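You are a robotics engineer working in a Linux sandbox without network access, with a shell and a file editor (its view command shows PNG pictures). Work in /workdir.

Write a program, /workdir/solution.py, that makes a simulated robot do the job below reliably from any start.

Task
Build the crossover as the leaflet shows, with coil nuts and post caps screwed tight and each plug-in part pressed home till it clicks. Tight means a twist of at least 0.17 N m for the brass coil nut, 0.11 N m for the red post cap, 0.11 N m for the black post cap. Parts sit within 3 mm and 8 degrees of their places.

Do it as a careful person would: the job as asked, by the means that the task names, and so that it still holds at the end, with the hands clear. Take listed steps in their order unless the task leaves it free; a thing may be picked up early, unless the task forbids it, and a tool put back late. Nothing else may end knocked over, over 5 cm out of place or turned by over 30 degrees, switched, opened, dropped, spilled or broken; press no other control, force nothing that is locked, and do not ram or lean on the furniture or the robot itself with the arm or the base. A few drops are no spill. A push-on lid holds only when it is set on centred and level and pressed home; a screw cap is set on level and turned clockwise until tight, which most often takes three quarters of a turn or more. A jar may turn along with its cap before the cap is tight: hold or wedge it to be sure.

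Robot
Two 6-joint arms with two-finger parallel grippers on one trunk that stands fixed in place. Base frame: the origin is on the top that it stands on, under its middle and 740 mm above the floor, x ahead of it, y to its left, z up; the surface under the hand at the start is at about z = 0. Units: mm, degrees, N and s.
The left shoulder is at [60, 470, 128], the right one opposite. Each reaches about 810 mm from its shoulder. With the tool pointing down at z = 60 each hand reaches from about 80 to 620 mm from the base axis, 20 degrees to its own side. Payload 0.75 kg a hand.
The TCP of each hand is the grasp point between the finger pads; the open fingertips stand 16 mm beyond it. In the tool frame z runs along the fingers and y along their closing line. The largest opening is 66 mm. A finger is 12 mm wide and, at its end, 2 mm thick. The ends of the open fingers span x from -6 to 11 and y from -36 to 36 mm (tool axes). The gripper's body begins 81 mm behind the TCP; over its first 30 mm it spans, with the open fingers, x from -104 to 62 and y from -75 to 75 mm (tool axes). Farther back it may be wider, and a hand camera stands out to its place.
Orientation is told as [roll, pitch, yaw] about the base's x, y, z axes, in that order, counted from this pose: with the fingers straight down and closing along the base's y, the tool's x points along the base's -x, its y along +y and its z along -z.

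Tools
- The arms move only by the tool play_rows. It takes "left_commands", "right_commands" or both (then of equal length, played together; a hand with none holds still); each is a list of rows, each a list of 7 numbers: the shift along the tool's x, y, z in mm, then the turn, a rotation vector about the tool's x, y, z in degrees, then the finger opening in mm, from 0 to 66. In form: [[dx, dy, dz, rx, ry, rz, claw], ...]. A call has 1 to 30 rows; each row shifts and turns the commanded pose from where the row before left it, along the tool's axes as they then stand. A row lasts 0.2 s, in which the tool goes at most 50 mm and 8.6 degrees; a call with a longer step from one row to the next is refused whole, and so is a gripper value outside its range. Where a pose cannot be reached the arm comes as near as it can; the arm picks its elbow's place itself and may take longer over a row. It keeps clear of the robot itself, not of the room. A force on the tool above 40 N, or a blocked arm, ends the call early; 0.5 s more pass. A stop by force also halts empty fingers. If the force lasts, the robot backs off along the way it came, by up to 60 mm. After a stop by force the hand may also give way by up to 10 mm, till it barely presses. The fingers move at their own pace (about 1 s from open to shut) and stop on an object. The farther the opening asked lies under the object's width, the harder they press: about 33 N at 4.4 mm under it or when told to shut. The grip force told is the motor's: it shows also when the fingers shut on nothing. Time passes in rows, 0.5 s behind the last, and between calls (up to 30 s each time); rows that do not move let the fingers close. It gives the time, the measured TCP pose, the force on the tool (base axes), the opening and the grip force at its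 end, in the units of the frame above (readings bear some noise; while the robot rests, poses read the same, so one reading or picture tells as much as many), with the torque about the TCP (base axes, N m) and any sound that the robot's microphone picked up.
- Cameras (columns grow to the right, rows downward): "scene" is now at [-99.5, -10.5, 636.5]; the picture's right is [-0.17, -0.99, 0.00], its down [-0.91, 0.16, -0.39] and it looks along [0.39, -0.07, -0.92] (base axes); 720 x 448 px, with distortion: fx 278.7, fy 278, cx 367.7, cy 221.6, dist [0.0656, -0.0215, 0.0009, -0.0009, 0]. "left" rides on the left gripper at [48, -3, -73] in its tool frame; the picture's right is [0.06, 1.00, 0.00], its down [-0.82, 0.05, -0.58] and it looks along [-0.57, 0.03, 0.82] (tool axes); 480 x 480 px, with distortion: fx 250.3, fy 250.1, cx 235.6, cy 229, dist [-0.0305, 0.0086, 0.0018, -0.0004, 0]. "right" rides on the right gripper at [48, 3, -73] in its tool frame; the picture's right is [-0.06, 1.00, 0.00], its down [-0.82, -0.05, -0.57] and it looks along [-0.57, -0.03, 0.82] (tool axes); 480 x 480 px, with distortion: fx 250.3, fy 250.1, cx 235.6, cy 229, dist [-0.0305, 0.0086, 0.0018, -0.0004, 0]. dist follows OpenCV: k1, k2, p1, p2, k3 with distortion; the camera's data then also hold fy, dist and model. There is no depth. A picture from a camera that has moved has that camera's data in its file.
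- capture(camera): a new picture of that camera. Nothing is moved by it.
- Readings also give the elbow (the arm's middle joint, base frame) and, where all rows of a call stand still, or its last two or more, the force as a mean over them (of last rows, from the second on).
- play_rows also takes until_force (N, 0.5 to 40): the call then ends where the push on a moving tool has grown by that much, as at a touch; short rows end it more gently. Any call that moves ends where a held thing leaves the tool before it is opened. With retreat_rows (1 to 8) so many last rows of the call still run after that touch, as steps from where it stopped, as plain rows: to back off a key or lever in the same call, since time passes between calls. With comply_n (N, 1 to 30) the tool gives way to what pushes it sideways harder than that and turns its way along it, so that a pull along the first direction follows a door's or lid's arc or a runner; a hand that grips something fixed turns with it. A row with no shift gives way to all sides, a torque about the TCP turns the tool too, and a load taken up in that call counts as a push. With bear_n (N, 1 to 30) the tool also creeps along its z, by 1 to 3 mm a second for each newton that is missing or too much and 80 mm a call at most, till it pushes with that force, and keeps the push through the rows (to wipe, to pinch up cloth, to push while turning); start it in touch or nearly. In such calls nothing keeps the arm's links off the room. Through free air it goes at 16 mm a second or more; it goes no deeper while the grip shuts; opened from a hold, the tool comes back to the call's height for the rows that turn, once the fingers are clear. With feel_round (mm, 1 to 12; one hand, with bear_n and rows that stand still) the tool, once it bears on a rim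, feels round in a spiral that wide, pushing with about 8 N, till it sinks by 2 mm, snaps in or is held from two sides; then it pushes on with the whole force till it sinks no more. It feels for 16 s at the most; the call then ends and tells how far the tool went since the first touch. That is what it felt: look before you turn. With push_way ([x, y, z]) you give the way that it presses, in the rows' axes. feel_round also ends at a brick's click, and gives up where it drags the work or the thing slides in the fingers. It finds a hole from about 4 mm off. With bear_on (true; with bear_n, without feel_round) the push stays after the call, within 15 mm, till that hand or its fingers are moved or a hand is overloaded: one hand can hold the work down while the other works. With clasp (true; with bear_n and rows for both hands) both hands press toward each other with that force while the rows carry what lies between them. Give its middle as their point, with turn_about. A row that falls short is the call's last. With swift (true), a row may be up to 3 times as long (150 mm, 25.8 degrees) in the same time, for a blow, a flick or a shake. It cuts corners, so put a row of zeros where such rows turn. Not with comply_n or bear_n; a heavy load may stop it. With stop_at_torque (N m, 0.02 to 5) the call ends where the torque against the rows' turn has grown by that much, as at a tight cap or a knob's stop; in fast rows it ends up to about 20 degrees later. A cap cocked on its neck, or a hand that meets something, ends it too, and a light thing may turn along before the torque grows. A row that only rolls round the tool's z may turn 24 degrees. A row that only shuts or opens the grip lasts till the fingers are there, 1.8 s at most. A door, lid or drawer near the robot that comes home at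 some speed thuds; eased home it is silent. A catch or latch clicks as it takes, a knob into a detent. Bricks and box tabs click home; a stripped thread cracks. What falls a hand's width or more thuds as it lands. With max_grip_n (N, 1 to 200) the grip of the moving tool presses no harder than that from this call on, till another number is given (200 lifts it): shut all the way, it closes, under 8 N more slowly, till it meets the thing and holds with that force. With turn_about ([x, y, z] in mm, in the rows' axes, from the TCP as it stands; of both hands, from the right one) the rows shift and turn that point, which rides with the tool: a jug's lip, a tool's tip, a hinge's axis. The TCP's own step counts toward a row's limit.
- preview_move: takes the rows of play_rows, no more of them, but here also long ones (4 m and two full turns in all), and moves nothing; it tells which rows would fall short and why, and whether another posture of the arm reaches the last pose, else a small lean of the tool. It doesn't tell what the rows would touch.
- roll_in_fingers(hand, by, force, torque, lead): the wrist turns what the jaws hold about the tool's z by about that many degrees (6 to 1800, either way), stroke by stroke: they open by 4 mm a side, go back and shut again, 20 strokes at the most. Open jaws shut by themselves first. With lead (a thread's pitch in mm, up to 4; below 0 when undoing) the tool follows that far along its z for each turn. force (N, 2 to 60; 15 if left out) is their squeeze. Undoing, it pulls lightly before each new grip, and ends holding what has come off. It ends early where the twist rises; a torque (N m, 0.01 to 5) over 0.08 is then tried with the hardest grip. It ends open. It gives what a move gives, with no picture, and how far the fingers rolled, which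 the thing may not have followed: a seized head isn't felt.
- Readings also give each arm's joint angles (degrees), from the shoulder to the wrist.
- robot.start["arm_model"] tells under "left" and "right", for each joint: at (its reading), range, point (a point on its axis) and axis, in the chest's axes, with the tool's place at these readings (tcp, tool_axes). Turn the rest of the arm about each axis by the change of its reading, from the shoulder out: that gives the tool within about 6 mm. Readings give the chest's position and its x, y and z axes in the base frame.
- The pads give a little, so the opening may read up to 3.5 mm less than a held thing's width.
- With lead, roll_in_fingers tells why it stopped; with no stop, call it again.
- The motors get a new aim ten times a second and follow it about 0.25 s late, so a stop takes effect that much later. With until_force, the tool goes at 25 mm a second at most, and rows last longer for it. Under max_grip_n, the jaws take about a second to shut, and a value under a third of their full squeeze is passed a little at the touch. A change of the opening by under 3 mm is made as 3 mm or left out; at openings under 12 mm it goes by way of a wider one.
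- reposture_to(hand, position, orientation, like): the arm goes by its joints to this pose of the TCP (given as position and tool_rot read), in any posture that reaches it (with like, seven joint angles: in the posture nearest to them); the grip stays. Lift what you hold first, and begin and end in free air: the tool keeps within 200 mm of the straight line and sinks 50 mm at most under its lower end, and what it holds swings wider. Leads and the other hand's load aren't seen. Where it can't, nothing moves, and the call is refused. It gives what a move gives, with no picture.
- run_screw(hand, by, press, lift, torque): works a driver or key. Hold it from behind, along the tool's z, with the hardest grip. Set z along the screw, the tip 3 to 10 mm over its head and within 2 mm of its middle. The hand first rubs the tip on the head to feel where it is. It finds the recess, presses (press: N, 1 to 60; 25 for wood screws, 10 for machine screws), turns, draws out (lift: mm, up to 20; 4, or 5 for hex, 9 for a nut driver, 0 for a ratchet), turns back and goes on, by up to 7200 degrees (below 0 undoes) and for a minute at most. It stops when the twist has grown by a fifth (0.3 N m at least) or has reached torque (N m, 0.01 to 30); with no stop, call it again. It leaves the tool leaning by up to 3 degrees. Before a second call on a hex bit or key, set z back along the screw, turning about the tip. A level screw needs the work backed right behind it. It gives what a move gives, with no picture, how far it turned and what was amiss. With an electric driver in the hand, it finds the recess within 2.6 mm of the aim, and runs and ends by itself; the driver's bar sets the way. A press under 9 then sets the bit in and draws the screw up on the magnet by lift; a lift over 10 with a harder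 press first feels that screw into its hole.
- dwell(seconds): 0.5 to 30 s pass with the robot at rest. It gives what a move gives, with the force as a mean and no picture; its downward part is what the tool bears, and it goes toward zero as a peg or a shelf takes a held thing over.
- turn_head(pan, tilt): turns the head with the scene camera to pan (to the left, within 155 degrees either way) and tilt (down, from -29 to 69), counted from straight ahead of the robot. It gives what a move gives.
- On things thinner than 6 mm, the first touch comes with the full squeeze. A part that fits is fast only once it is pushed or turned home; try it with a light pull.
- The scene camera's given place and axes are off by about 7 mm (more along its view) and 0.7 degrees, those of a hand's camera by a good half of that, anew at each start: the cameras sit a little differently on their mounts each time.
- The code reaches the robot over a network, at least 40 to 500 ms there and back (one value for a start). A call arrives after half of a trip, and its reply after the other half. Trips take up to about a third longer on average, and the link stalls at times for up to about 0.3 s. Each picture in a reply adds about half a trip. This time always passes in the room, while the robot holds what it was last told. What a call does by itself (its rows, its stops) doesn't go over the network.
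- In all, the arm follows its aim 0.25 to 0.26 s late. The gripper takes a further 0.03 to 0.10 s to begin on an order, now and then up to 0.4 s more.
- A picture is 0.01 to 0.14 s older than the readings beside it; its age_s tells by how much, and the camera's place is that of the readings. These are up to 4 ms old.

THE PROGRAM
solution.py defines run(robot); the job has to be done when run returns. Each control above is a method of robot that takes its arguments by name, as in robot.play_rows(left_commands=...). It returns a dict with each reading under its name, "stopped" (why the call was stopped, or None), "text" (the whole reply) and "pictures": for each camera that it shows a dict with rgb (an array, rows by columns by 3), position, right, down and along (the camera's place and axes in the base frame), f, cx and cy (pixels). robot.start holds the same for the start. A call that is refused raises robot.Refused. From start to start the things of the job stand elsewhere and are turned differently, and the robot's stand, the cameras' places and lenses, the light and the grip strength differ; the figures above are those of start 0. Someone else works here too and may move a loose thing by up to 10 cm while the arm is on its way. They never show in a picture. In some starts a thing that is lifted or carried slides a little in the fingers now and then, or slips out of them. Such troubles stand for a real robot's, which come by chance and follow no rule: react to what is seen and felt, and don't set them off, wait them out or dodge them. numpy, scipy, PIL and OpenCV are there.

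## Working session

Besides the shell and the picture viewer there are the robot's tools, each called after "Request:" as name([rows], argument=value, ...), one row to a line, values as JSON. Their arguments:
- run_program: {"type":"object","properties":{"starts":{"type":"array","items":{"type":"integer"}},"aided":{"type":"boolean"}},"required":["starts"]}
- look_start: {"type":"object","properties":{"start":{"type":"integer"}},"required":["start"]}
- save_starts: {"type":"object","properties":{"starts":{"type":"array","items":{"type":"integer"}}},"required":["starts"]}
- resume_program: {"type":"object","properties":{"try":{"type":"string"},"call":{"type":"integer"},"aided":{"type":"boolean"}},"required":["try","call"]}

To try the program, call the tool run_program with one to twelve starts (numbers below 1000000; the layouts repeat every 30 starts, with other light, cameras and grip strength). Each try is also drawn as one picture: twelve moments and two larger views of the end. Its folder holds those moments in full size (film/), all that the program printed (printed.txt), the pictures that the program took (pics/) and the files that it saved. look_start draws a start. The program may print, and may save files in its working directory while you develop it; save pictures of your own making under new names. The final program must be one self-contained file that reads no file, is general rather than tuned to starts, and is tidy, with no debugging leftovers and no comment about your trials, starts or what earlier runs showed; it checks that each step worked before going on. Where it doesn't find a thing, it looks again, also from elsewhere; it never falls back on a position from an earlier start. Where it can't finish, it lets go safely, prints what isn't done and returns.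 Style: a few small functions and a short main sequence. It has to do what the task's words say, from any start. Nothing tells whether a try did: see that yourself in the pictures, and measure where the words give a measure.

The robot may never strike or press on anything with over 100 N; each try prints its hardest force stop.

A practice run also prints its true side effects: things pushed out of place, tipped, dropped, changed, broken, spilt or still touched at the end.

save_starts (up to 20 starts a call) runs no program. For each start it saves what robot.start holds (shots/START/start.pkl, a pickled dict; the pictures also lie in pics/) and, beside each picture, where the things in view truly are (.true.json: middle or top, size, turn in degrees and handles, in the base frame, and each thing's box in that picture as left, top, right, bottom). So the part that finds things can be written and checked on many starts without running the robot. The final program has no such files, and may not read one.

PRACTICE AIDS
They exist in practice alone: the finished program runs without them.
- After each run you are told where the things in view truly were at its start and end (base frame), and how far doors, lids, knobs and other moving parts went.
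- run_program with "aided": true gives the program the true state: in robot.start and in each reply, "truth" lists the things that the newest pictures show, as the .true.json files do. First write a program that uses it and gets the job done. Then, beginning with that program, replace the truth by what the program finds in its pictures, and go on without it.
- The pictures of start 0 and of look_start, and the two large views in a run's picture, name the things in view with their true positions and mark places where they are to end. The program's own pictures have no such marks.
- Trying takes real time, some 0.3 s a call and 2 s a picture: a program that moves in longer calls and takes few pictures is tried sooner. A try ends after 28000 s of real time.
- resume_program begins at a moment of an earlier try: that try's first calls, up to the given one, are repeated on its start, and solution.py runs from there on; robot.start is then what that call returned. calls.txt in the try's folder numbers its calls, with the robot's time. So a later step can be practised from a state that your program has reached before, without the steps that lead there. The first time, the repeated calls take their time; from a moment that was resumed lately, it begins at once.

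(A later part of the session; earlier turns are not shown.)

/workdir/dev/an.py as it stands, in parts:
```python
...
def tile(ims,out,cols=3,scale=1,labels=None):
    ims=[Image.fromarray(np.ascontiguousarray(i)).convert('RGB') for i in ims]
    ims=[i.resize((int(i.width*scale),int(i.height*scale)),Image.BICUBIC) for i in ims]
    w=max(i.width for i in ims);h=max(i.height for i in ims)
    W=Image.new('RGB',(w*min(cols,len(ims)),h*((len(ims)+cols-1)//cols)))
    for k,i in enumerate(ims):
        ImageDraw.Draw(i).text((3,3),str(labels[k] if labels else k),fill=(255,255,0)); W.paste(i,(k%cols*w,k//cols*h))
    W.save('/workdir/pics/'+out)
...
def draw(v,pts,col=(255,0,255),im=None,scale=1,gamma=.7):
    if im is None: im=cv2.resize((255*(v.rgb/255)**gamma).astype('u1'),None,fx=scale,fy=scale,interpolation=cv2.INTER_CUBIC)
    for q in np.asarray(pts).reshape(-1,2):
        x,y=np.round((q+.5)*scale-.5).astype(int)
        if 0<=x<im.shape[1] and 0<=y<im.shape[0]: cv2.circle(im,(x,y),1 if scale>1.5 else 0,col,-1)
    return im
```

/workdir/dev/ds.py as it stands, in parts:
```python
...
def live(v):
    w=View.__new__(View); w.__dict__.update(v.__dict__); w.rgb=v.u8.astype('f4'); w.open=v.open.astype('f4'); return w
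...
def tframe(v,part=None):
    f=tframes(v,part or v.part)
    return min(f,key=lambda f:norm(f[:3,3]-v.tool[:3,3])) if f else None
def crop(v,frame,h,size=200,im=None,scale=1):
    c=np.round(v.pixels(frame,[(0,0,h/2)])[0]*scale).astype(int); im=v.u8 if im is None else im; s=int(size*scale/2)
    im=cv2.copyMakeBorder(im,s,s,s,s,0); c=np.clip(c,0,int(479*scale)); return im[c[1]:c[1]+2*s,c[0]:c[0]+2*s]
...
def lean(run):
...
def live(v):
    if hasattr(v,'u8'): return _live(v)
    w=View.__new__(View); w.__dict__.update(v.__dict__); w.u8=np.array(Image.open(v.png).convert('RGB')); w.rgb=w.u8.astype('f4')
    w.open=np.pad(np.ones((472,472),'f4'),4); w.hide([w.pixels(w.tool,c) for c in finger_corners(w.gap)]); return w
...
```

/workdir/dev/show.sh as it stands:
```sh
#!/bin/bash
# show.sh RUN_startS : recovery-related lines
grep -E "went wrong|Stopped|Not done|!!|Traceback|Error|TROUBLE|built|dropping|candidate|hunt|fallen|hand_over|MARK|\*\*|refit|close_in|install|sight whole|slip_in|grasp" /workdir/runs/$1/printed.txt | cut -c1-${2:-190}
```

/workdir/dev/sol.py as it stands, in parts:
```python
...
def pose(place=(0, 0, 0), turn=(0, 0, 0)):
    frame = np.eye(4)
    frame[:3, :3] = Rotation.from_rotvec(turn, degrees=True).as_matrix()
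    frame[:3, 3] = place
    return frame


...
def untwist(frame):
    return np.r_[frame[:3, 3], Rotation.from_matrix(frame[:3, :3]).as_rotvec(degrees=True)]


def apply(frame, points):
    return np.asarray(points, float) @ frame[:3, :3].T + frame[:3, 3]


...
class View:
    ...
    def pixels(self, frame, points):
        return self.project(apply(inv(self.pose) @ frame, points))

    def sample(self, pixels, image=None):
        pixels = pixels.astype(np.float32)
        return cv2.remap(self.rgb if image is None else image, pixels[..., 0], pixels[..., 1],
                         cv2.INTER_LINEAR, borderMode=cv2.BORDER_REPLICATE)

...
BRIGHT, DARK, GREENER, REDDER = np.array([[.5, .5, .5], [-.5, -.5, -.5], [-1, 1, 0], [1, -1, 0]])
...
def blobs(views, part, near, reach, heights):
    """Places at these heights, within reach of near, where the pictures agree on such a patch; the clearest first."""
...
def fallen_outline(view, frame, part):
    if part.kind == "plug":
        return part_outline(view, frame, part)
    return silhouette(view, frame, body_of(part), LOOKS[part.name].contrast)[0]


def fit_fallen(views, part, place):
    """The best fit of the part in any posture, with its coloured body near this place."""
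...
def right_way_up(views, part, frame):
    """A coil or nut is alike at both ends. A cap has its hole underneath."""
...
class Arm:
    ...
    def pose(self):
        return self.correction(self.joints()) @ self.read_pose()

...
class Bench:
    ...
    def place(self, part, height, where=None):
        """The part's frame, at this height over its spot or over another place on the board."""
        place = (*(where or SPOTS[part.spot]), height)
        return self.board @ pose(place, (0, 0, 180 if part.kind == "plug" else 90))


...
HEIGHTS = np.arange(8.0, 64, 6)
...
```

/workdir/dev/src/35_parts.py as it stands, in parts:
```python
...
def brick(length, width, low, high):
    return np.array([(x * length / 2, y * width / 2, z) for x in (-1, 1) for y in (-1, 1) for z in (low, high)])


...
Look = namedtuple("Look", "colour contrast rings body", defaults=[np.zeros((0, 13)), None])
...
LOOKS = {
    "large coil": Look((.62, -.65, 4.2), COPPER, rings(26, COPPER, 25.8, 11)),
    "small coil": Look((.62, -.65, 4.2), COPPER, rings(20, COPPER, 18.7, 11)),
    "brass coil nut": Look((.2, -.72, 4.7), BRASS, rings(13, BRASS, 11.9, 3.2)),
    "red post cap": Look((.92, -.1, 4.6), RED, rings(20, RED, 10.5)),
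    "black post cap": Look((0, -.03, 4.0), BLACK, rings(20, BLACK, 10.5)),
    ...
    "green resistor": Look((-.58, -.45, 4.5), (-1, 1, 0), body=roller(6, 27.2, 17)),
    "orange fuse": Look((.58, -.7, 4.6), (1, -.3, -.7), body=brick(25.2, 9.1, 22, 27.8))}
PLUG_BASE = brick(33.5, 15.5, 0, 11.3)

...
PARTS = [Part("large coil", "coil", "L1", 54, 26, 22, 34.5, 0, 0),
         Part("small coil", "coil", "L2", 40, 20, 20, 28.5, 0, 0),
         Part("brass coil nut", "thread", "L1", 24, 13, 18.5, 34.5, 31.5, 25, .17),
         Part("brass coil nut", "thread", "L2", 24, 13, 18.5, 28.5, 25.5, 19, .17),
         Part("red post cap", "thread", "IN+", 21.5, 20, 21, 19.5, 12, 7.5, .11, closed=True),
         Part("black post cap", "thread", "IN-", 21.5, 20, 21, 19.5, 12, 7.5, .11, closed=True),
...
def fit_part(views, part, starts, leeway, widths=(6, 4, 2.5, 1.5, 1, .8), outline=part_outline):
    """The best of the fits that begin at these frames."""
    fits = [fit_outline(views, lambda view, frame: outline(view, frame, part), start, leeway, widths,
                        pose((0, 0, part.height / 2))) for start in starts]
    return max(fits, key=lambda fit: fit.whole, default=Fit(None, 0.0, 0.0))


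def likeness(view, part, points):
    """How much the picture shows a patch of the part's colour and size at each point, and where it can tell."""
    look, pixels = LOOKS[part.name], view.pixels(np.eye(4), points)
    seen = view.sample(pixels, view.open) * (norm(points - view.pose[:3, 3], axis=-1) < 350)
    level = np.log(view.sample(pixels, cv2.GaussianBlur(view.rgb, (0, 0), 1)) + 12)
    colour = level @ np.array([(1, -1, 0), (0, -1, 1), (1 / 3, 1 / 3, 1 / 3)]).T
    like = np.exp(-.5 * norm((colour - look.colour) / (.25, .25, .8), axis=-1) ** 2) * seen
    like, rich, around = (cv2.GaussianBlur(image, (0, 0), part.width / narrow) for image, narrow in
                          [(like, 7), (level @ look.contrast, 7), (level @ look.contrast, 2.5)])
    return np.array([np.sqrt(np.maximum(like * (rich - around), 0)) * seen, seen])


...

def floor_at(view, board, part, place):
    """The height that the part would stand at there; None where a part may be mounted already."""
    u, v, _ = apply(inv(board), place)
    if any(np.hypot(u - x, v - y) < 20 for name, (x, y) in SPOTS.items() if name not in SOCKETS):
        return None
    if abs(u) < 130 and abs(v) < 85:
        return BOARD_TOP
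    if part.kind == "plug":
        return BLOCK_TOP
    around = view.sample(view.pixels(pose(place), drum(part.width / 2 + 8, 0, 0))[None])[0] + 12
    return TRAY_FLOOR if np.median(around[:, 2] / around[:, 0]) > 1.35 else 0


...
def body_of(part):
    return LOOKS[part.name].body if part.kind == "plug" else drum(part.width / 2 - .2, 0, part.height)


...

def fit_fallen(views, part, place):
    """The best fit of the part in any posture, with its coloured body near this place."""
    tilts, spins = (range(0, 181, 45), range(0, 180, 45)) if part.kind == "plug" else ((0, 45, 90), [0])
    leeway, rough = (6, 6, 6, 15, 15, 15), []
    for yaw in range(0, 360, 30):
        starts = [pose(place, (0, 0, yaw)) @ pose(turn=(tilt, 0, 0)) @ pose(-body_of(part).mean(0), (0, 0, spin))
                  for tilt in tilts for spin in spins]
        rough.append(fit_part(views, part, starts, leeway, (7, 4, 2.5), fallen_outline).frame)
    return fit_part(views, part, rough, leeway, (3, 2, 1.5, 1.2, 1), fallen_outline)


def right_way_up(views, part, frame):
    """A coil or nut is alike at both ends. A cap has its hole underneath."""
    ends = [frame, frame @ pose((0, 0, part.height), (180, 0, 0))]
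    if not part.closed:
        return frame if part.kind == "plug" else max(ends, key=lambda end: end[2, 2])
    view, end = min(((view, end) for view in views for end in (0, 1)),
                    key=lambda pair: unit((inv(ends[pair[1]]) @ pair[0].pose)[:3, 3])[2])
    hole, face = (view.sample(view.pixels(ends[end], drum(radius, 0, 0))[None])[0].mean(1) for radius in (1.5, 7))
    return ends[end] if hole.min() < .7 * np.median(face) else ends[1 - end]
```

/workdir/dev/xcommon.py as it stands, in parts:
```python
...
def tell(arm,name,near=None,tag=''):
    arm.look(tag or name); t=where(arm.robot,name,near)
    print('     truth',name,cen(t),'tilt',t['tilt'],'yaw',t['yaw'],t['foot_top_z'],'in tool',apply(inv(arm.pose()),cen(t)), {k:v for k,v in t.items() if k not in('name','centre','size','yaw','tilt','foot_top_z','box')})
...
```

```bash
cd /workdir; for s in 100 101 106; do echo == $s; dev/show.sh 032_start$s 170 | grep -v "refit whole 0.[678]. err .* tilt 0" | sed -E 's/ +/ /g; s/-> fit [0-9.]+ ([0-9.]+) .*/\1/' | awk '/fit_fallen/{w=$NF; next} /candidate/{print $0, "W", w; w=""; next} {print}' | head -78; done
```

```text
== 100
MARK IN+thread 29 t=63
 !! MOVED red post cap [235.0, 257.0, 15.0] -> [314.0, 308.0, 15.0] yaw -90.0 -85.0 tilt 0 ['pick', 'grasp', 'close_in', 'refit']
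[33] refit whole 0.12 err [-74.6 -49.4 -0. ] tilt 0
A step went wrong: the red post cap is no longer where it was.
 candidate [320.8 315.75 20. ] off truth [ 0.25 -0.74 5. ] tilt 0 centre err [1.06 0.22 1.24] tilt 6 W 0.79
[90] hunt red post cap/IN+ -> l [322.5 316.2 6.3 -6.8 -0.2 118.6]
[98] grasp l red post cap/IN+ -> None [ -0.4 0. 20.9 0. 179.8 0. ]
 dropping at row 7 of 15
A step went wrong: the red post cap is not in the fingers.
 !! MOVED red post cap [314.0, 308.0, 15.0] -> [260.0, 174.0, 10.0] yaw -85.0 -166.0 tilt 90 []
 candidate [266.74 181.91 20. ] off truth [ 0.19 -0.58 10. ] tilt 90 centre err [ 0.08 -0.02 2.06] tilt 94 W 0.83
[157] hunt red post cap/IN+ -> l [268.7 172.7 12.8 -93.9 -9.2 9.9]
[166] pick_fallen l red post cap/IN+ -> None
 !! MOVED red post cap [260.0, 174.0, 10.0] -> [332.0, -16.0, 188.0] yaw -166.0 64.0 tilt 40 ['hand_over', 'close_in', 'refit']
[169] refit whole 0.80 err [-0.8 5.2 3.9] tilt 40
[172] refit whole 0.72 err [0.2 4.9 5.3] tilt 40
[176] refit whole 0.71 err [-0.3 6.2 5.3] tilt 40
[181] hand_over l red post cap/IN+ -> r
[183] sight whole 0.44 slide [ 0.9 0. 2.4 0. -9.7 0. ] held err [-1.9 -0.3 2.1] tilt 9 gap 20.4
[200] refit whole 0.56 err [0.8 0.6 0.3] tilt 0
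[202] refit whole 0.58 err [0.4 0.5 0.3] tilt 0
[206] grasp l red post cap/IN+ -> None [ 0.5 0. 21.1 -0. -179.9 -0. ]
[209] sight whole 0.54 slide [-0. 0. -1.2 0. 3.7 0. ] held err [-0.8 -0.2 0.1] tilt 0 gap 19.9
[211] sight whole 0.49 slide [-0.3 0. 0.6 0. -1.5 0. ] held err [-0.3 0.1 0.2] tilt 0 gap 19.9
[216] slip_in l -> True
[235] ** screw_home ['stopped in row 19 (left hand): the torque grew by the amount asked; the commanded pose is now the measured one']
[243] install red post cap/IN+ -> True
MARK R2plug 243 t=529
[253] grasp r green resistor/R2 -> None [ 0.9 0. 20.8 -0. -180. -0. ]
 dropping at row 9 of 15
A step went wrong: the green resistor is not in the fingers.
 !! MOVED green resistor [219.0, -201.0, 24.0] -> [266.0, -4.0, 30.0] yaw -93.0 70.0 tilt 90 []
 candidate [372.92 154.72 20. ] off truth [100.37 150.23 -10. ] tilt 90 W 0.50
 candidate [260.92 6.72 32. ] off truth [-11.63 2.23 2. ] tilt 90 W 0.63
 candidate [372.92 -85.28 20. ] off truth [100.37 -89.77 -10. ] tilt 90 W 0.48
 candidate [374.92 116.72 20. ] off truth [102.37 112.23 -10. ] tilt 90 W 0.48
 candidate [372.92 32.72 20. ] off truth [100.37 28.23 -10. ] tilt 90 W 
 candidate [372.92 4.72 20. ] off truth [100.37 0.23 -10. ] tilt 90 W 
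 candidate [372.92 -45.28 20. ] off truth [100.37 -49.77 -10. ] tilt 90 W 
 candidate [372.92 64.72 20. ] off truth [100.37 60.23 -10. ] tilt 90 W 
 candidate [268.92 150.72 32. ] off truth [ -3.63 146.23 2. ] tilt 90 W 0.55
 candidate [224.92 122.72 20. ] off truth [-47.63 118.23 -10. ] tilt 90 W 0.44
 candidate [306.92 156.72 20. ] off truth [ 34.37 152.23 -10. ] tilt 90 W 0.44
 candidate [224.92 158.72 20. ] off truth [-47.63 154.23 -10. ] tilt 90 W 0.62
 candidate [308.92 -87.28 20. ] off truth [ 36.37 -91.77 -10. ] tilt 90 W 0.41
 candidate [340.92 -75.28 56. ] off truth [ 68.37 -79.77 26. ] tilt 90 W 
 !! MOVED crossover leaflet [551.0, 108.0, 133.0] -> [576.0, 88.0, 133.0] yaw -91.0 -92.0 tilt 0 ['hunt', 'examine']
 candidate [480.92 74.72 44. ] off truth [208.37 70.23 14. ] tilt 90 W 
 candidate [250.92 110.72 32. ] off truth [-21.63 106.23 2. ] tilt 90 W 0.46
 candidate [486.92 148.72 56. ] off truth [214.37 144.23 26. ] tilt 90 W 
 candidate [314.92 32.72 32. ] off truth [42.37 28.23 2. ] tilt 90 W 
 candidate [252.92 -85.28 20. ] off truth [-19.63 -89.77 -10. ] tilt 90 W 0.44
 candidate [320.92 130.72 32. ] off truth [ 48.37 126.23 2. ] tilt 90 W 0.49
A step went wrong: the green resistor was not found.
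 candidate [373.01 154.75 20. ] off truth [100.45 150.26 -10. ] tilt 90 W 0.50
 candidate [261.01 8.75 32. ] off truth [-11.55 4.26 2. ] tilt 90 W 0.64
 candidate [373.01 -85.25 20. ] off truth [100.45 -89.74 -10. ] tilt 90 W 0.44
 candidate [375.01 116.75 20. ] off truth [102.45 112.26 -10. ] tilt 90 W 0.54
 candidate [373.01 34.75 20. ] off truth [100.45 30.26 -10. ] tilt 90 W 
 candidate [373.01 4.75 20. ] off truth [100.45 0.26 -10. ] tilt 90 W 0.48
 candidate [375.01 66.75 20. ] off truth [102.45 62.26 -10. ] tilt 90 W 
 candidate [373.01 -45.25 20. ] off truth [100.45 -49.74 -10. ] tilt 90 W 
 candidate [269.01 150.75 32. ] off truth [ -3.55 146.26 2. ] tilt 90 W 0.52
 candidate [227.01 158.75 20. ] off truth [-45.55 154.26 -10. ] tilt 90 W 0.62
 candidate [225.01 122.75 20. ] off truth [-47.55 118.26 -10. ] tilt 90 W 0.45
 candidate [311.01 -87.25 20. ] off truth [ 38.45 -91.74 -10. ] tilt 90 W 0.43
 candidate [309.01 158.75 20. ] off truth [ 36.45 154.26 -10. ] tilt 90 W 0.45
 candidate [341.01 -75.25 56. ] off truth [ 68.45 -79.74 26. ] tilt 90 W 
 !! MOVED crossover leaflet [576.0, 88.0, 133.0] -> [602.0, 68.0, 133.0] yaw -92.0 -90.0 tilt 0 ['hunt', 'examine']
 candidate [507.01 54.75 44. ] off truth [234.45 50.26 14. ] tilt 90 W 
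 candidate [251.01 110.75 32. ] off truth [-21.55 106.26 2. ] tilt 90 W 0.46
 candidate [513.01 130.75 56. ] off truth [240.45 126.26 26. ] tilt 90 W 
 candidate [521.01 140.75 56. ] off truth [248.45 136.26 26. ] tilt 90 W 
 candidate [315.01 32.75 32. ] off truth [42.45 28.26 2. ] tilt 90 W 0.44
 candidate [321.01 126.75 20. ] off truth [ 48.45 122.26 -10. ] tilt 90 W 0.49
A step went wrong: the green resistor was not found.
[614] install green resistor/R2 -> False
== 101
MARK IN-thread 29 t=55
[38] grasp l black post cap/IN- -> None [ 0.4 0. 21.2 -0. -179.7 -0. ]
 dropping at row 2 of 17
A step went wrong: the black post cap is not in the fingers.
 !! MOVED black post cap [223.0, 322.0, 15.0] -> [223.0, 317.0, 15.0] yaw -95.0 -95.0 tilt 0 []
[53] refit whole 0.59 err [ 4.4 -243.1 22.1] tilt 0
[56] refit whole 0.52 err [ -0.3 -243.8 22. ] tilt 0
A step went wrong: the black post cap is not in the fingers.
 candidate [218.99 314.07 8. ] off truth [ 0.76 2.14 -7. ] tilt 0 centre err [ 0.48 -0.3 -0.3 ] tilt 3 W 0.84
[114] hunt black post cap/IN- -> l [219.1 311.3 4.7 -3.5 0.4 119.8]
[121] grasp l black post cap/IN- -> None [ 0.5 0. 21.1 0. 179.8 0. ]
[124] sight whole 0.54 slide [ 0.2 0. -1.5 0. 5.3 0. ] held err [-0.1 0.3 0.3] tilt 3 gap 20.8
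[126] sight whole 0.56 slide [ 0.3 0. -1.5 0. 5.3 0. ] held err [-0.5 -0.3 0. ] tilt 3 gap 20.8
[130] slip_in l -> True
[152] ** screw_home ['stopped in row 18 (left hand): the torque grew by the amount asked; the commanded pose is now the measured one']
[164] install black post cap/IN- -> True
MARK F1plug 164 t=304
[179] grasp r orange fuse/F1 -> None [ -0.7 0. 19.8 0. 179.9 0. ]
 dropping at row 5 of 13
A step went wrong: the orange fuse is not in the fingers.
 !! MOVED orange fuse [300.0, -201.0, 27.0] -> [280.0, -154.0, 18.0] yaw -94.0 -4.0 tilt 72 []
 candidate [359.62 321.77 32. ] off truth [ 84.38 480.83 14. ] tilt 72 W 0.55
 candidate [343.62 289.77 32. ] off truth [ 68.38 448.83 14. ] tilt 72 W 
 candidate [ 275.62 -170.23 20. ] off truth [ 0.38 -11.17 2. ] tilt 72 W 0.59
 candidate [331.62 217.77 8. ] off truth [ 56.38 376.83 -10. ] tilt 72 W 0.56
 candidate [355.62 227.77 20. ] off truth [ 80.38 386.83 2. ] tilt 72 W 0.54
 candidate [277.62 311.77 20. ] off truth [ 2.38 470.83 2. ] tilt 72 W 0.49
 candidate [271.62 231.77 20. ] off truth [ -3.62 390.83 2. ] tilt 72 W 0.53
 candidate [235.62 127.77 20. ] off truth [-39.62 286.83 2. ] tilt 72 W 0.46
[281] ** travel ['stops so far: 1, the hardest at 54 N', 'stopped in row 16 (left hand): the force on the tool passed its limit at 54 N (the readings are from after 
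A step went wrong: stopped in row 16 (left hand): the force on the tool passed its limit at 54 N (the readings are from after the stop); the commanded pose is now the mea
[282] ** let_go ['stops so far: 1, the hardest at 54 N']
[283] ** let_go ['stops so far: 1, the hardest at 54 N']
[284] ** let_go ['stops so far: 1, the hardest at 54 N']
[285] ** let_go ['stops so far: 1, the hardest at 54 N']
[286] ** travel ['stops so far: 1, the hardest at 54 N']
[287] ** travel ['stops so far: 1, the hardest at 54 N']
[289] ** travel ['stops so far: 1, the hardest at 54 N']
[290] ** travel ['stops so far: 1, the hardest at 54 N']
[292] ** travel ['stops so far: 1, the hardest at 54 N']
[294] ** travel ['stops so far: 1, the hardest at 54 N']
[296] ** travel ['stops so far: 1, the hardest at 54 N']
[298] ** travel ['stops so far: 1, the hardest at 54 N']
[300] ** travel ['stops so far: 1, the hardest at 54 N']
 !! MOVED crossover leaflet [556.0, 70.0, 133.0] -> [603.0, 57.0, 133.0] yaw -87.0 -90.0 tilt 0 ['hunt']
[302] ** travel ['stops so far: 1, the hardest at 54 N']
[304] ** travel ['stops so far: 1, the hardest at 54 N']
[306] ** travel ['stops so far: 1, the hardest at 54 N']
[308] ** travel ['stops so far: 1, the hardest at 54 N']
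[310] ** travel ['stops so far: 1, the hardest at 54 N']
[311] ** travel ['stops so far: 1, the hardest at 54 N']
[313] ** travel ['stops so far: 1, the hardest at 54 N']
[315] ** travel ['stops so far: 1, the hardest at 54 N']
[317] ** travel ['stops so far: 1, the hardest at 54 N']
[319] ** travel ['stops so far: 1, the hardest at 54 N']
[321] ** travel ['stops so far: 1, the hardest at 54 N']
[323] ** travel ['stops so far: 1, the hardest at 54 N']
[325] ** travel ['stops so far: 1, the hardest at 54 N']
[327] ** travel ['stops so far: 1, the hardest at 54 N']
[329] ** travel ['stops so far: 1, the hardest at 54 N']
[331] ** travel ['stops so far: 1, the hardest at 54 N']
[332] ** travel ['stops so far: 1, the hardest at 54 N']
[334] ** travel ['stops so far: 1, the hardest at 54 N']
[336] ** travel ['stops so far: 1, the hardest at 54 N']
 candidate [357.4 322.26 32. ] off truth [ 82.16 481.32 14. ] tilt 72 W 0.58
[338] ** travel ['stops so far: 1, the hardest at 54 N']
[340] ** travel ['stops so far: 1, the hardest at 54 N']
[342] ** travel ['stops so far: 1, the hardest at 54 N']
 candidate [341.4 292.26 8. ] off truth [ 66.16 451.32 -10. ] tilt 72 W 0.60
[344] ** travel ['stops so far: 1, the hardest at 54 N']
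[345] ** travel ['stops so far: 1, the hardest at 54 N']
[347] ** travel ['stops so far: 1, the hardest at 54 N']
[349] ** travel ['stops so far: 1, the hardest at 54 N']
 candidate [ 277.4 -171.74 20. ] off truth [ 2.16 -12.68 2. ] tilt 72 W 0.61
[351] ** travel ['stops so far: 1, the hardest at 54 N']
[352] ** travel ['stops so far: 1, the hardest at 54 N']
[354] ** travel ['stops so far: 1, the hardest at 54 N']
[356] ** travel ['stops so far: 1, the hardest at 54 N']
== 106
MARK IN+thread 29 t=60
[38] grasp l red post cap/IN+ -> None [ 0.9 0. 20.8 -0. -179.9 -0. ]
 dropping at row 2 of 12
A step went wrong: the red post cap is not in the fingers.
 candidate [261.82 243.65 20. ] off truth [-1.37 -0.22 5. ] tilt 0 centre err [-0.57 -0.93 0.08] tilt 4 W 0.83
[97] hunt red post cap/IN+ -> l [ 263. 242.5 5.1 2.2 -4.5 -151.5]
 !! MOVED red post cap [269.0, 247.0, 15.0] -> [354.0, 295.0, 15.0] yaw -91.0 -87.0 tilt 0 ['pick', 'grasp', 'close_in', 'refit']
[99] refit whole 0.13 err [-85.8 -42.9 -0.2] tilt 0
A step went wrong: the red post cap is no longer where it was.
 candidate [349.93 291.34 20. ] off truth [ 1.75 -0.52 5. ] tilt 0 centre err [-0.42 -0.13 0.62] tilt 4 W 0.81
[156] hunt red post cap/IN+ -> l [348.4 291.5 5.6 2.1 -4. -92.4]
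[166] grasp l red post cap/IN+ -> None [ 0.7 0. 20.4 -0. -179.9 -0. ]
[169] sight whole 0.60 slide [-0.4 0. -1.2 0. 7. 0. ] held err [-1.2 -0.1 0.7] tilt 4 gap 20.5
[171] sight whole 0.61 slide [-0.6 0. -0.8 0. 7.1 0. ] held err [-0.6 -0.6 0.4] tilt 4 gap 20.5
[182] slip_in l -> True
[211] ** screw_home ['stopped in row 4 (left hand): the torque grew by the amount asked; the commanded pose is now the measured one']
[220] install red post cap/IN+ -> True
MARK R2plug 220 t=448
[236] grasp r green resistor/R2 -> None [ -1.1 0. 19.6 0. 179.9 0. ]
 dropping at row 10 of 15
A step went wrong: the green resistor is not in the fingers.
 !! MOVED green resistor [266.0, -201.0, 24.0] -> [303.0, -54.0, 31.0] yaw -93.0 -90.0 tilt 109 []
 candidate [410.21 142.25 20. ] off truth [113.03 199.38 -11. ] tilt 109 W 0.51
 candidate [410.21 -97.75 20. ] off truth [113.03 -40.62 -11. ] tilt 109 W 0.40
 candidate [412.21 90.25 20. ] off truth [115.03 147.38 -11. ] tilt 109 W 
 candidate [410.21 40.25 20. ] off truth [113.03 97.38 -11. ] tilt 109 W 0.52
 candidate [410.21 18.25 20. ] off truth [113.03 75.38 -11. ] tilt 109 W 
 candidate [410.21 -13.75 20. ] off truth [113.03 43.38 -11. ] tilt 109 W 
 candidate [388.21 -91.75 44. ] off truth [ 91.03 -34.62 13. ] tilt 109 W 
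 candidate [410.21 -59.75 20. ] off truth [113.03 -2.62 -11. ] tilt 109 W 
 candidate [418.21 -29.75 8. ] off truth [121.03 27.38 -23. ] tilt 109 W 
 !! MOVED crossover leaflet [601.0, 71.0, 133.0] -> [632.0, 53.0, 133.0] yaw -86.0 -86.0 tilt 0 ['hunt', 'examine']
 candidate [522.21 20.25 44. ] off truth [225.03 77.38 13. ] tilt 109 W 
 candidate [306.21 136.25 32. ] off truth [ 9.03 193.38 1. ] tilt 109 W 0.52
 candidate [362.21 -99.75 20. ] off truth [ 65.03 -42.62 -11. ] tilt 109 W 
 !! MOVED crossover leaflet [632.0, 53.0, 133.0] -> [635.0, 52.0, 133.0] yaw -86.0 -87.0 tilt 0 ['hunt', 'examine']
 candidate [522.21 96.25 56. ] off truth [225.03 153.38 25. ] tilt 109 W 
 candidate [528.21 106.25 56. ] off truth [231.03 163.38 25. ] tilt 109 W 
 candidate [346.21 144.25 20. ] off truth [ 49.03 201.38 -11. ] tilt 109 W 0.48
 candidate [260.21 144.25 20. ] off truth [-36.97 201.38 -11. ] tilt 109 W 0.61
 !! MOVED crossover leaflet [637.0, 51.0, 133.0] -> [645.0, 49.0, 133.0] yaw -87.0 -88.0 tilt 0 ['hunt', 'examine']
 candidate [540.21 98.25 44. ] off truth [243.03 155.38 13. ] tilt 109 W 
 candidate [312.21 -59.75 32. ] off truth [15.03 -2.62 1. ] tilt 109 W 0.64
 candidate [536.21 24.25 32. ] off truth [239.03 81.38 1. ] tilt 109 W 
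 candidate [262.21 110.25 20. ] off truth [-34.97 167.38 -11. ] tilt 109 W 0.45
A step went wrong: the green resistor was not found.
 candidate [409.8 142.09 20. ] off truth [112.61 199.22 -11. ] tilt 109 W 0.50
 candidate [409.8 -97.91 20. ] off truth [112.61 -40.78 -11. ] tilt 109 W 0.41
 candidate [411.8 92.09 20. ] off truth [114.61 149.22 -11. ] tilt 109 W 0.48
 candidate [411.8 14.09 20. ] off truth [114.61 71.22 -11. ] tilt 109 W 
 candidate [411.8 38.09 20. ] off truth [114.61 95.22 -11. ] tilt 109 W 
 candidate [401.8 30.09 32. ] off truth [104.61 87.22 1. ] tilt 109 W 0.48
 candidate [411.8 -17.91 20. ] off truth [114.61 39.22 -11. ] tilt 109 W 
 candidate [411.8 -29.91 20. ] off truth [114.61 27.22 -11. ] tilt 109 W 
 candidate [411.8 -63.91 20. ] off truth [114.61 -6.78 -11. ] tilt 109 W 
 candidate [305.8 136.09 32. ] off truth [ 8.61 193.22 1. ] tilt 109 W 0.51
 !! MOVED crossover leaflet [646.0, 49.0, 133.0] -> [660.0, 46.0, 136.0] yaw -89.0 -90.0 tilt 3 ['hunt', 'examine']
 !! MOVED crossover leaflet [660.0, 46.0, 136.0] -> [654.0, 46.0, 133.0] yaw -90.0 -90.0 tilt 0 ['hunt', 'examine']
 candidate [567.8 76.09 56. ] off truth [270.61 133.22 25. ] tilt 109 W 
 !! MOVED crossover leaflet [654.0, 46.0, 133.0] -> [664.0, 50.0, 138.0] yaw -90.0 -90.0 tilt 4 ['hunt', 'examine']
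 candidate [563.8 0.09 44. ] off truth [266.61 57.22 13. ] tilt 109 W 0.43
 candidate [261.8 144.09 20. ] off truth [-35.39 201.22 -11. ] tilt 109 W 0.63
 !! MOVED crossover leaflet [664.0, 50.0, 138.0] -> [654.0, 50.0, 133.0] yaw -90.0 -90.0 tilt 0 ['hunt', 'examine']
 candidate [345.8 144.09 20. ] off truth [ 48.61 201.22 -11. ] tilt 109 W 0.45
 candidate [261.8 110.09 20. ] off truth [-35.39 167.22 -11. ] tilt 109 W 0.47
 candidate [311.8 -59.91 32. ] off truth [14.61 -2.78 1. ] tilt 109 W 0.66
 candidate [355.8 118.09 20. ] off truth [ 58.61 175.22 -11. ] tilt 109 W 0.51
 candidate [357.8 4.09 20. ] off truth [ 60.61 61.22 -11. ] tilt 109 W 0.50
 !! MOVED crossover leaflet [654.0, 50.0, 133.0] -> [670.0, 47.0, 141.0] yaw -90.0 -90.0 tilt 7 ['hunt', 'examine']
 !! MOVED crossover leaflet [670.0, 47.0, 141.0] -> [654.0, 49.0, 133.0] yaw -90.0 -90.0 tilt 0 ['hunt', 'examine']
 candidate [567.8 56.09 32. ] off truth [270.61 113.22 1. ] tilt 109 W 0.59
 candidate [297.8 -97.91 20. ] off truth [ 0.61 -40.78 -11. ] tilt 109 W 0.40
A step went wrong: the green resistor was not found.
[600] install green resistor/R2 -> False
```

```bash
cd /workdir/dev; cat > n5.py <<'E'
from ds import *
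def groups(run):
    V=lean(run); G=[]
    for v in V:
        if v.tag=='hunt/examine':
            if G and G[-1][-1].n==v.n-2 and len(G[-1])<3 and norm(G[-1][-1].tool[:2,3]-v.tool[:2,3])<75: G[-1].append(v)
            else: G.append([v])
    return G
def truth_of(g):
    T=[t for v in g for t in v.truth if t['name']==v.part.name]
    return (apply(g[0].W,T[0]['centre']),T[0]) if T else (None,None)
if __name__=='__main__':
  ims=[];lab=[]
  for s in (100,101,106):
    k=0
    for g in groups(f'032_start{s}'):
        c,t=truth_of(g)
        if c is None or g[0].part.kind!='plug' or k: continue
        aim=np.mean([apply(v.tool,(-55,0,0)) for v in g],0)
        if norm(aim[:2]-c[:2])<25:
            W=[live(v) for v in g]; f=fit_fallen(W,g[0].part,blobs(W,g[0].part,aim,16,HEIGHTS)[0]); k=1
            for w in W:
                ims+= [crop(w,pose(c),0,100,draw(w,[],scale=3,gamma=.7),3),crop(w,pose(c),0,100,draw(w,w.pixels(f.frame,fallen_outline(w,f.frame,w.part)[:,:3]),scale=3,gamma=.7),3)]; lab+=[s,'%.2f'%f.whole]
  tile(ims,'t1.png',6,1,lab)
E
python3 n5.py
```

```text
(no output)
```

View /workdir/pics/t1.png

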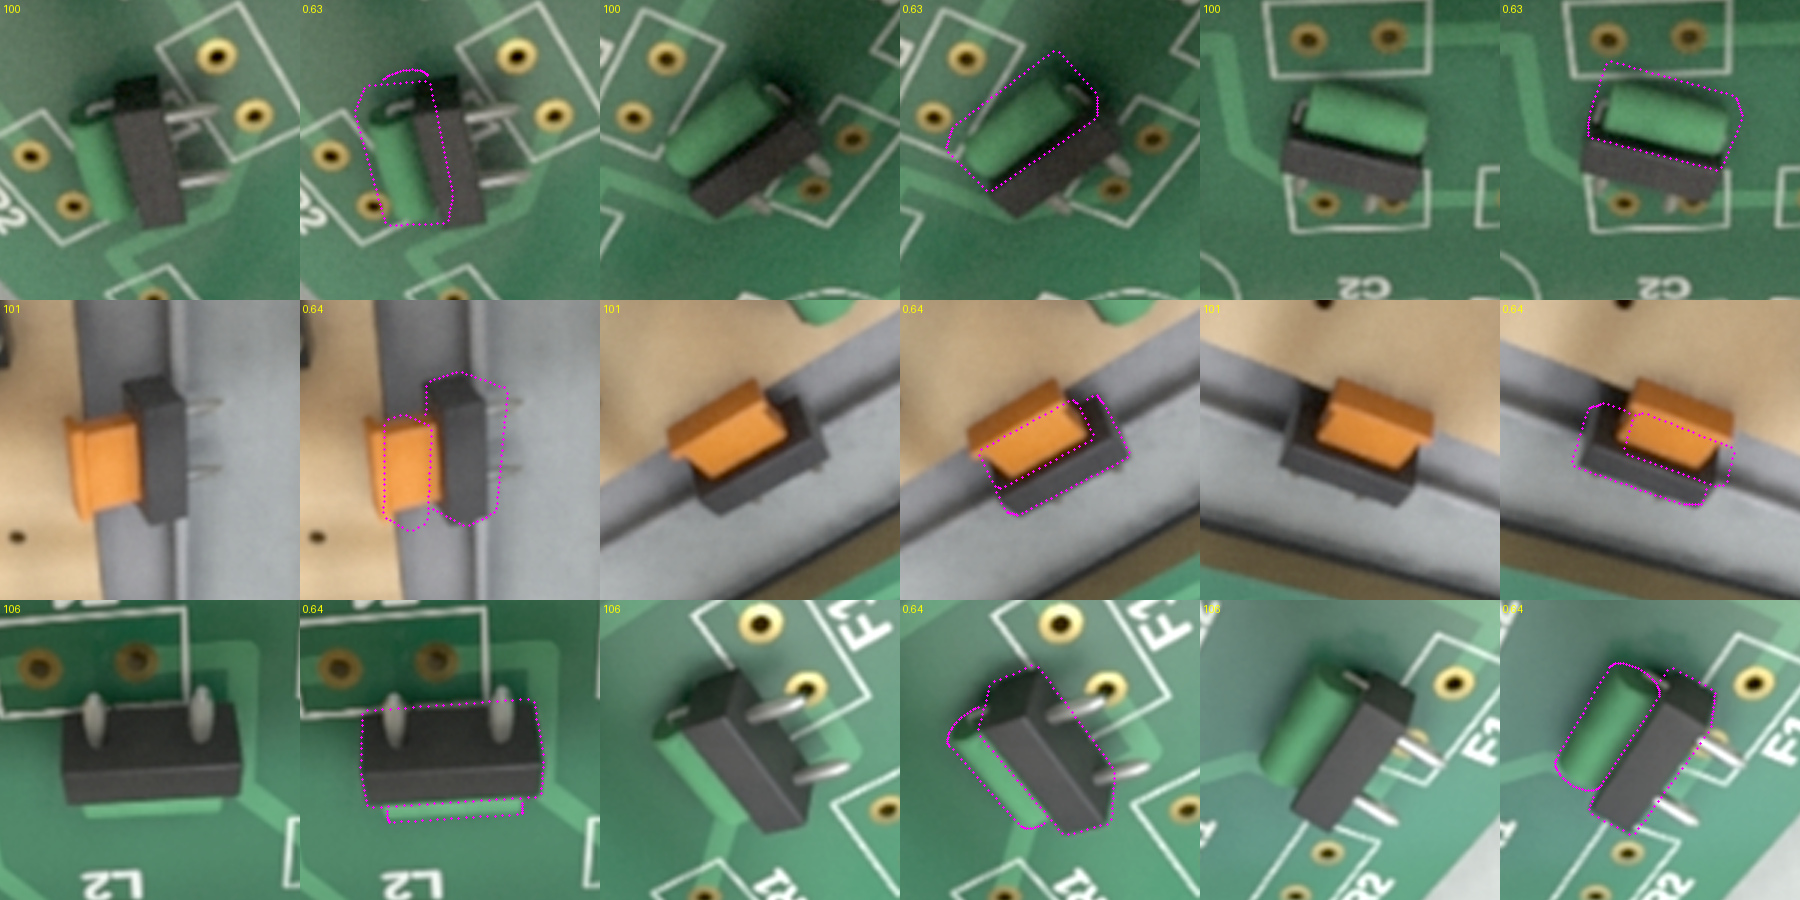

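```bash
cd /workdir/dev; python3 - <<'E'
def sub(path, old, new):
    s=open(path).read(); assert s.count(old)==1,(path,old,s.count(old)); open(path,'w').write(s.replace(old,new))
P='src/35_parts.py'
s=open(P).read()
a=s.index('def likeness'); b=s.index('def floor_at')
s=s[:a]+'''def likeness(rgb, colour):
    seen = np.log(rgb + 12) @ np.array([(1, -1, 0), (0, -1, 1), (1 / 3, 1 / 3, 1 / 3)]).T
    return np.exp(-.5 * norm((seen - colour) / (.25, .25, .8), axis=-1) ** 2)


def vote(view, look, width, points):
    """How clearly the picture shows a patch of this colour and width at each point, and where it can tell."""
    pixels = view.pixels(np.eye(4), points)
    seen = view.sample(pixels, view.open) * (norm(points - view.pose[:3, 3], axis=-1) < 350)
    rgb = view.sample(pixels, cv2.GaussianBlur(view.rgb, (0, 0), 1))
    rich = np.log(rgb + 12) @ look.contrast
    like, rich, around = (cv2.GaussianBlur(image, (0, 0), width / narrow) for image, narrow in
                          [(likeness(rgb, look.colour) * seen, 7), (rich, 7), (rich, 2.5)])
    return np.array([np.sqrt(np.maximum(like * (rich - around), 0)) * seen, seen])


def blobs(views, part, near, reach, heights):
    """Places at these heights, within reach of near, where the pictures agree on the part's colour; the best first."""
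    def scores(look, width):
        votes = [sum(vote(view, look, width, np.stack([x, y, 0 * x + z], -1)) for view in views) for z in heights]
        return np.array([score / (seen + 1) for score, seen in votes])

    steps = np.arange(-reach - 40, reach + 41, 2.0)
    x, y = np.meshgrid(near[0] + steps, near[1] + steps)
    body = scores(LOOKS[part.name], part.width)
    score, places = body.max(0), np.stack([x, y, np.take(heights, body.argmax(0))], -1)
    peaks = (score == cv2.dilate(score, np.ones((9, 9)))) & (score > .07) & (np.hypot(x - near[0], y - near[1]) < reach)
    if part.kind == "plug" and len(views) > 1:
        score = score * cv2.dilate(scores(BASE_LOOK, 16).max(0), np.ones((21, 21)))
    return places[peaks][np.argsort(-score[peaks])]


'''+s[b:]
a=s.index('def fit_fallen'); b=s.index('def right_way_up')
s=s[:a]+'''def merit(views, part, fit):
    """How well the edges fit, and the colours just inside them."""
    rgb, on_base = [], []
    for view in views:
        outline = fallen_outline(view, fit.frame, part)
        rgb += [*view.sample(view.pixels(fit.frame, outline[:, :3] - 3 * outline[:, 6:9])[None])[0]]
        on_base += [*(outline[:, 9:12] == DARK).all(1)]
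    rgb, on_base = np.array(rgb), np.array(on_base)
    shares = [likeness(rgb[points], look.colour).mean()
              for points, look in [(on_base, BASE_LOOK), (~on_base, LOOKS[part.name])] if points.any()]
    return fit.whole * min(shares) ** .5


def fit_fallen(views, part, place):
    """The best fit of the part in any posture, with its coloured body near this place."""
    def ranked(starts, widths):
        fits = [fit_part(views, part, [start], (6, 6, 6, 15, 15, 15), widths, fallen_outline) for start in starts]
        return sorted(fits, key=lambda fit: -merit(views, part, fit))

    tilts, spins = (range(0, 181, 45), range(0, 180, 45)) if part.kind == "plug" else ((0, 45, 90), [0])
    rough = ranked([pose(place, (0, 0, yaw)) @ pose(turn=(tilt, 0, 0)) @ pose(-body_of(part).mean(0), (0, 0, spin))
                    for yaw in range(0, 360, 30) for tilt in tilts for spin in spins], (7, 4, 2.5))
    return ranked([fit.frame for fit in rough[:12]], (3, 2, 1.5, 1.2, 1))[0]


'''+s[b:]
open(P,'w').write(s)
sub(P,'PLUG_BASE = brick(33.5, 15.5, 0, 11.3)','PLUG_BASE, BASE_LOOK = brick(33.5, 15.5, 0, 11.3), Look((0, -.03, 4.0), DARK)')
sub(P,'body=brick(25.2, 9.1, 22, 27.8))}','body=np.vstack([brick(25.2, 9.1, 23, 27.8), brick(22, 6, 11, 23)]))}')
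E
./build.sh xnone.py
cat > n6.py <<'E'
# fuse model: upright accuracy, old vs new
from ds import *
old=brick(25.2,9.1,22,27.8); new=LOOKS['orange fuse'].body; part=PARTS[11]
V=[v for r in (70,74,76,85,87,89) for v in lean(f'031_start{r}') if v.part==part and ('refit' in v.tag or 'sight' in v.tag or v.tag=='search')]
for name,b in [('old',old),('new',new),('new2',np.vstack([brick(25.2,9.1,24,27.8),brick(23,7,11,23)])),('box',brick(24.4,8.4,11,27.8))]:
    LOOKS['orange fuse']=LOOKS['orange fuse']._replace(body=b); E={}
    for v in V:
        t=tframe(v)
        if t is None: continue
        w=live(v); s='sight' in v.tag
        if s: t=v.tool@v.held; f=fit_part([w],part,[t],(.8,.3,3,.2,3,.1),(3,2,1.5,1,.8))
        else: f=fit_part([w],part,[t],(4,4,.2,.1,.1,1.5))
        E.setdefault('sight' if s else 'search' if v.tag=='search' else 'refit%d'%round((v.tool[2,3]-t[2,3]-20)/28),[]).append(np.r_[untwist(inv(t)@f.frame)[[0,1,2,4,5]],f.whole])
    for k,e in E.items(): print(name,k,np.mean(e,0),np.std(e,0),'min %.2f'%np.min(e,0)[-1])
E
python3 n6.py
cat > n7.py <<'E'
from n5 import *
import time
for s in map(int,sys.argv[1:]) if 0 else (100,101,103,104,106,107):
    run=f'032_start{s}'; V=lean(run); H=[]
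    for v in V:
        if v.tag=='hunt':
            if H and v.n-H[-1][-1].n<6: H[-1].append(v)
            else: H.append([v])
    done=set()
    for h in H:
        part=h[0].part; c,t=truth_of(h)
        if (part.name,tuple(c)) in done: continue
        done.add((part.name,tuple(c))); t0=time.time()
        P=blobs([live(v) for v in h],part,h[0].board[:2,3],420,HEIGHTS[::2]); P=P[P[:,0]<h[0].board[0,3]+110]
        print(s,part.name,len(h),'rank',[i for i,p in enumerate(P) if norm(p[:2]-c[:2])<22][:3],len(P),'%.0fs'%(time.time()-t0))
E
sed -i '1a import sys' n7.py; python3 n7.py
```

```text
old search [-0.54 -0.61 -0.04 -0.01 -0.03  0.72] [0.6  0.75 0.09 0.01 0.32 0.1 ] min 0.56
old refit2 [-0.42 -0.13  0.11  0.01  0.07  0.78] [0.7  0.43 0.06 0.01 0.38 0.03] min 0.73
old refit1 [-0.33  0.02 -0.03 -0.    0.12  0.78] [0.52 0.61 0.07 0.01 0.47 0.02] min 0.75
old refit0 [ 0.12  0.09 -0.18 -0.    0.34  0.79] [0.68 0.33 0.24 0.02 0.29 0.01] min 0.78
old sight [ 0.3  -0.01 -0.4  -0.44 -0.01  0.6 ] [0.46 0.06 0.6  2.38 0.05 0.05] min 0.49
new search [-0.54 -0.62 -0.03 -0.   -0.11  0.77] [0.63 0.74 0.1  0.01 0.3  0.08] min 0.62
new refit2 [-0.38 -0.2   0.11  0.02  0.33  0.77] [0.67 0.42 0.06 0.01 0.35 0.03] min 0.72
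new refit1 [-0.31 -0.04 -0.   -0.    0.44  0.8 ] [0.53 0.59 0.08 0.01 0.37 0.02] min 0.77
new refit0 [ 0.1   0.09 -0.18  0.    0.38  0.8 ] [0.7  0.33 0.25 0.01 0.28 0.01] min 0.79
new sight [ 0.2   0.01 -0.17 -0.78 -0.03  0.62] [0.38 0.07 0.71 1.19 0.06 0.04] min 0.53
new2 search [-0.43 -0.74 -0.03  0.   -0.15  0.77] [0.67 0.76 0.1  0.02 0.29 0.09] min 0.60
new2 refit2 [-0.31 -0.18  0.11  0.02  0.3   0.75] [0.66 0.42 0.06 0.01 0.34 0.04] min 0.70
new2 refit1 [-0.22 -0.01 -0.03  0.01  0.31  0.78] [0.5  0.6  0.07 0.01 0.38 0.02] min 0.75
new2 refit0 [ 0.25  0.09 -0.18  0.02  0.39  0.79] [0.69 0.33 0.24 0.01 0.3  0.02] min 0.77
new2 sight [ 0.26  0.   -0.37 -0.06 -0.03  0.64] [0.39 0.06 0.79 0.88 0.05 0.04] min 0.55
box search [-0.29 -0.98  0.    0.01 -0.03  0.74] [0.62 0.76 0.08 0.01 0.45 0.1 ] min 0.56
box refit2 [ 0.32 -0.05  0.11  0.01  0.23  0.73] [1.24 0.47 0.07 0.03 0.38 0.03] min 0.69
box refit1 [-0.19  0.05  0.11  0.02  0.11  0.76] [0.42 0.6  0.1  0.01 0.42 0.03] min 0.71
box refit0 [0.13 0.12 0.02 0.01 0.1  0.77] [0.63 0.34 0.26 0.02 0.34 0.02] min 0.75
box sight [ 0.16 -0.02 -0.26  2.08 -0.03  0.62] [0.46 0.05 0.76 1.18 0.04 0.03] min 0.56
100 red post cap 20 rank [0] 12 5s
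100 red post cap 20 rank [0] 10 4s
100 green resistor 20 rank [0] 40 7s
101 black post cap 20 rank [0] 94 4s
101 orange fuse 20 rank [0] 30 7s
103 black post cap 20 rank [0] 102 4s
103 red capacitor 20 rank [1] 15 7s
104 red post cap 20 rank [0] 11 4s
104 blue plug-in capacitor 20 rank [0] 35 8s
106 red post cap 20 rank [0] 12 4s
106 red post cap 20 rank [0] 12 4s
106 green resistor 20 rank [0] 39 7s
107 red post cap 20 rank [0] 10 4s
107 blue plug-in capacitor 20 rank [0] 38 8s
```

```bash
cd /workdir/dev; cat > n8.py <<'E'
from n5 import *
import sys,time
for s in sys.argv[1:]:
    seen=[]
    for g in groups(s):
        c,t=truth_of(g); part=g[0].part; aim=np.mean([apply(v.tool,(-55,0,0)) for v in g],0)
        if len(g)<2 or aim[0]>g[0].board[0,3]+110 or any(n==part.name and norm(aim-a)<12 for n,a in seen): continue
        seen.append((part.name,aim)); W=[live(v) for v in g]; P=blobs(W,part,aim,16,HEIGHTS)
        if not len(P): continue
        t0=time.time(); f=fit_fallen(W,part,P[0]); m=merit(W,part,f); fr=right_way_up(W,part,f.frame)
        true=c is not None and norm(aim[:2]-c[:2])<25
        print(s,part.name,'whole %.2f merit %.2f'%(f.whole,m),*(['TRUE err',apply(fr,(0,0,(part.height-(12 if part.kind=='plug' else 0))/2))-c,'tilt %.0f'%np.degrees(np.arccos(fr[2,2])),t['tilt']] if true else []),'%.0fs'%(time.time()-t0),flush=True)
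E
(python3 n8.py 032_start100 032_start103 032_start104 > o1.txt &  python3 n8.py 032_start101 032_start106 032_start107 > o2.txt; wait); cat o1.txt o2.txt
```

```text
032_start100 red post cap whole 0.80 merit 0.56 TRUE err [1.08 0.26 1.24] tilt 5 0 1s
032_start100 red post cap whole 0.83 merit 0.59 TRUE err [ 0.07 -0.02  2.06] tilt 94 90 1s
032_start100 green resistor whole 0.46 merit 0.36 9s
032_start100 green resistor whole 0.63 merit 0.54 TRUE err [-0.8   0.01  1.13] tilt 94 90 9s
032_start100 green resistor whole 0.43 merit 0.34 9s
032_start100 green resistor whole 0.48 merit 0.39 9s
032_start100 green resistor whole 0.42 merit 0.27 9s
032_start100 green resistor whole 0.41 merit 0.34 9s
032_start100 green resistor whole 0.58 merit 0.44 9s
032_start100 green resistor whole 0.39 merit 0.29 9s
032_start100 green resistor whole 0.46 merit 0.22 10s
032_start100 green resistor whole 0.41 merit 0.33 10s
032_start100 green resistor whole 0.49 merit 0.19 10s
032_start103 black post cap whole 0.72 merit 0.64 TRUE err [0.03 0.01 1.12] tilt 94 90 1s
032_start103 red capacitor whole 0.41 merit 0.22 7s
032_start103 red capacitor whole 0.84 merit 0.45 TRUE err [0.73 0.4  0.95] tilt 1 0 7s
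032_start104 red post cap whole 0.79 merit 0.57 TRUE err [-0.02  0.    0.18] tilt 5 0 2s
032_start104 blue plug-in capacitor whole 0.78 merit 0.62 TRUE err [-0.01 -0.68 -0.35] tilt 100 100 11s
032_start101 black post cap whole 0.84 merit 0.71 TRUE err [ 0.49 -0.31 -0.31] tilt 3 0 1s
032_start101 orange fuse whole 0.49 merit 0.37 6s
032_start101 orange fuse whole 0.73 merit 0.61 TRUE err [-0.1  -0.07  0.45] tilt 69 72 6s
032_start101 orange fuse whole 0.55 merit 0.41 6s
032_start101 orange fuse whole 0.50 merit 0.33 6s
032_start101 orange fuse whole 0.52 merit 0.26 6s
032_start101 orange fuse whole 0.55 merit 0.27 6s
032_start101 orange fuse whole 0.43 merit 0.19 6s
032_start101 orange fuse whole 0.47 merit 0.28 6s
032_start106 red post cap whole 0.83 merit 0.62 TRUE err [-0.57 -0.93  0.09] tilt 4 0 1s
032_start106 red post cap whole 0.81 merit 0.59 TRUE err [-0.4  -0.13  0.62] tilt 4 0 1s
032_start106 green resistor whole 0.50 merit 0.38 9s
032_start106 green resistor whole 0.36 merit 0.28 9s
032_start106 green resistor whole 0.39 merit 0.22 9s
032_start106 green resistor whole 0.49 merit 0.39 9s
032_start106 green resistor whole 0.44 merit 0.35 10s
032_start106 green resistor whole 0.60 merit 0.45 10s
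032_start106 green resistor whole 0.64 merit 0.58 TRUE err [-0.04 -0.13  0.67] tilt 105 109 10s
032_start106 green resistor whole 0.42 merit 0.26 10s
032_start106 green resistor whole 0.37 merit 0.23 9s
032_start106 green resistor whole 0.43 merit 0.16 9s
032_start106 green resistor whole 0.49 merit 0.16 10s
032_start106 green resistor whole 0.40 merit 0.30 10s
032_start107 red post cap whole 0.80 merit 0.61 TRUE err [-0.45 -0.08  0.63] tilt 6 0 1s
032_start107 blue plug-in capacitor whole 0.70 merit 0.48 TRUE err [-0.2  -0.53  1.98] tilt 89 90 11s
```

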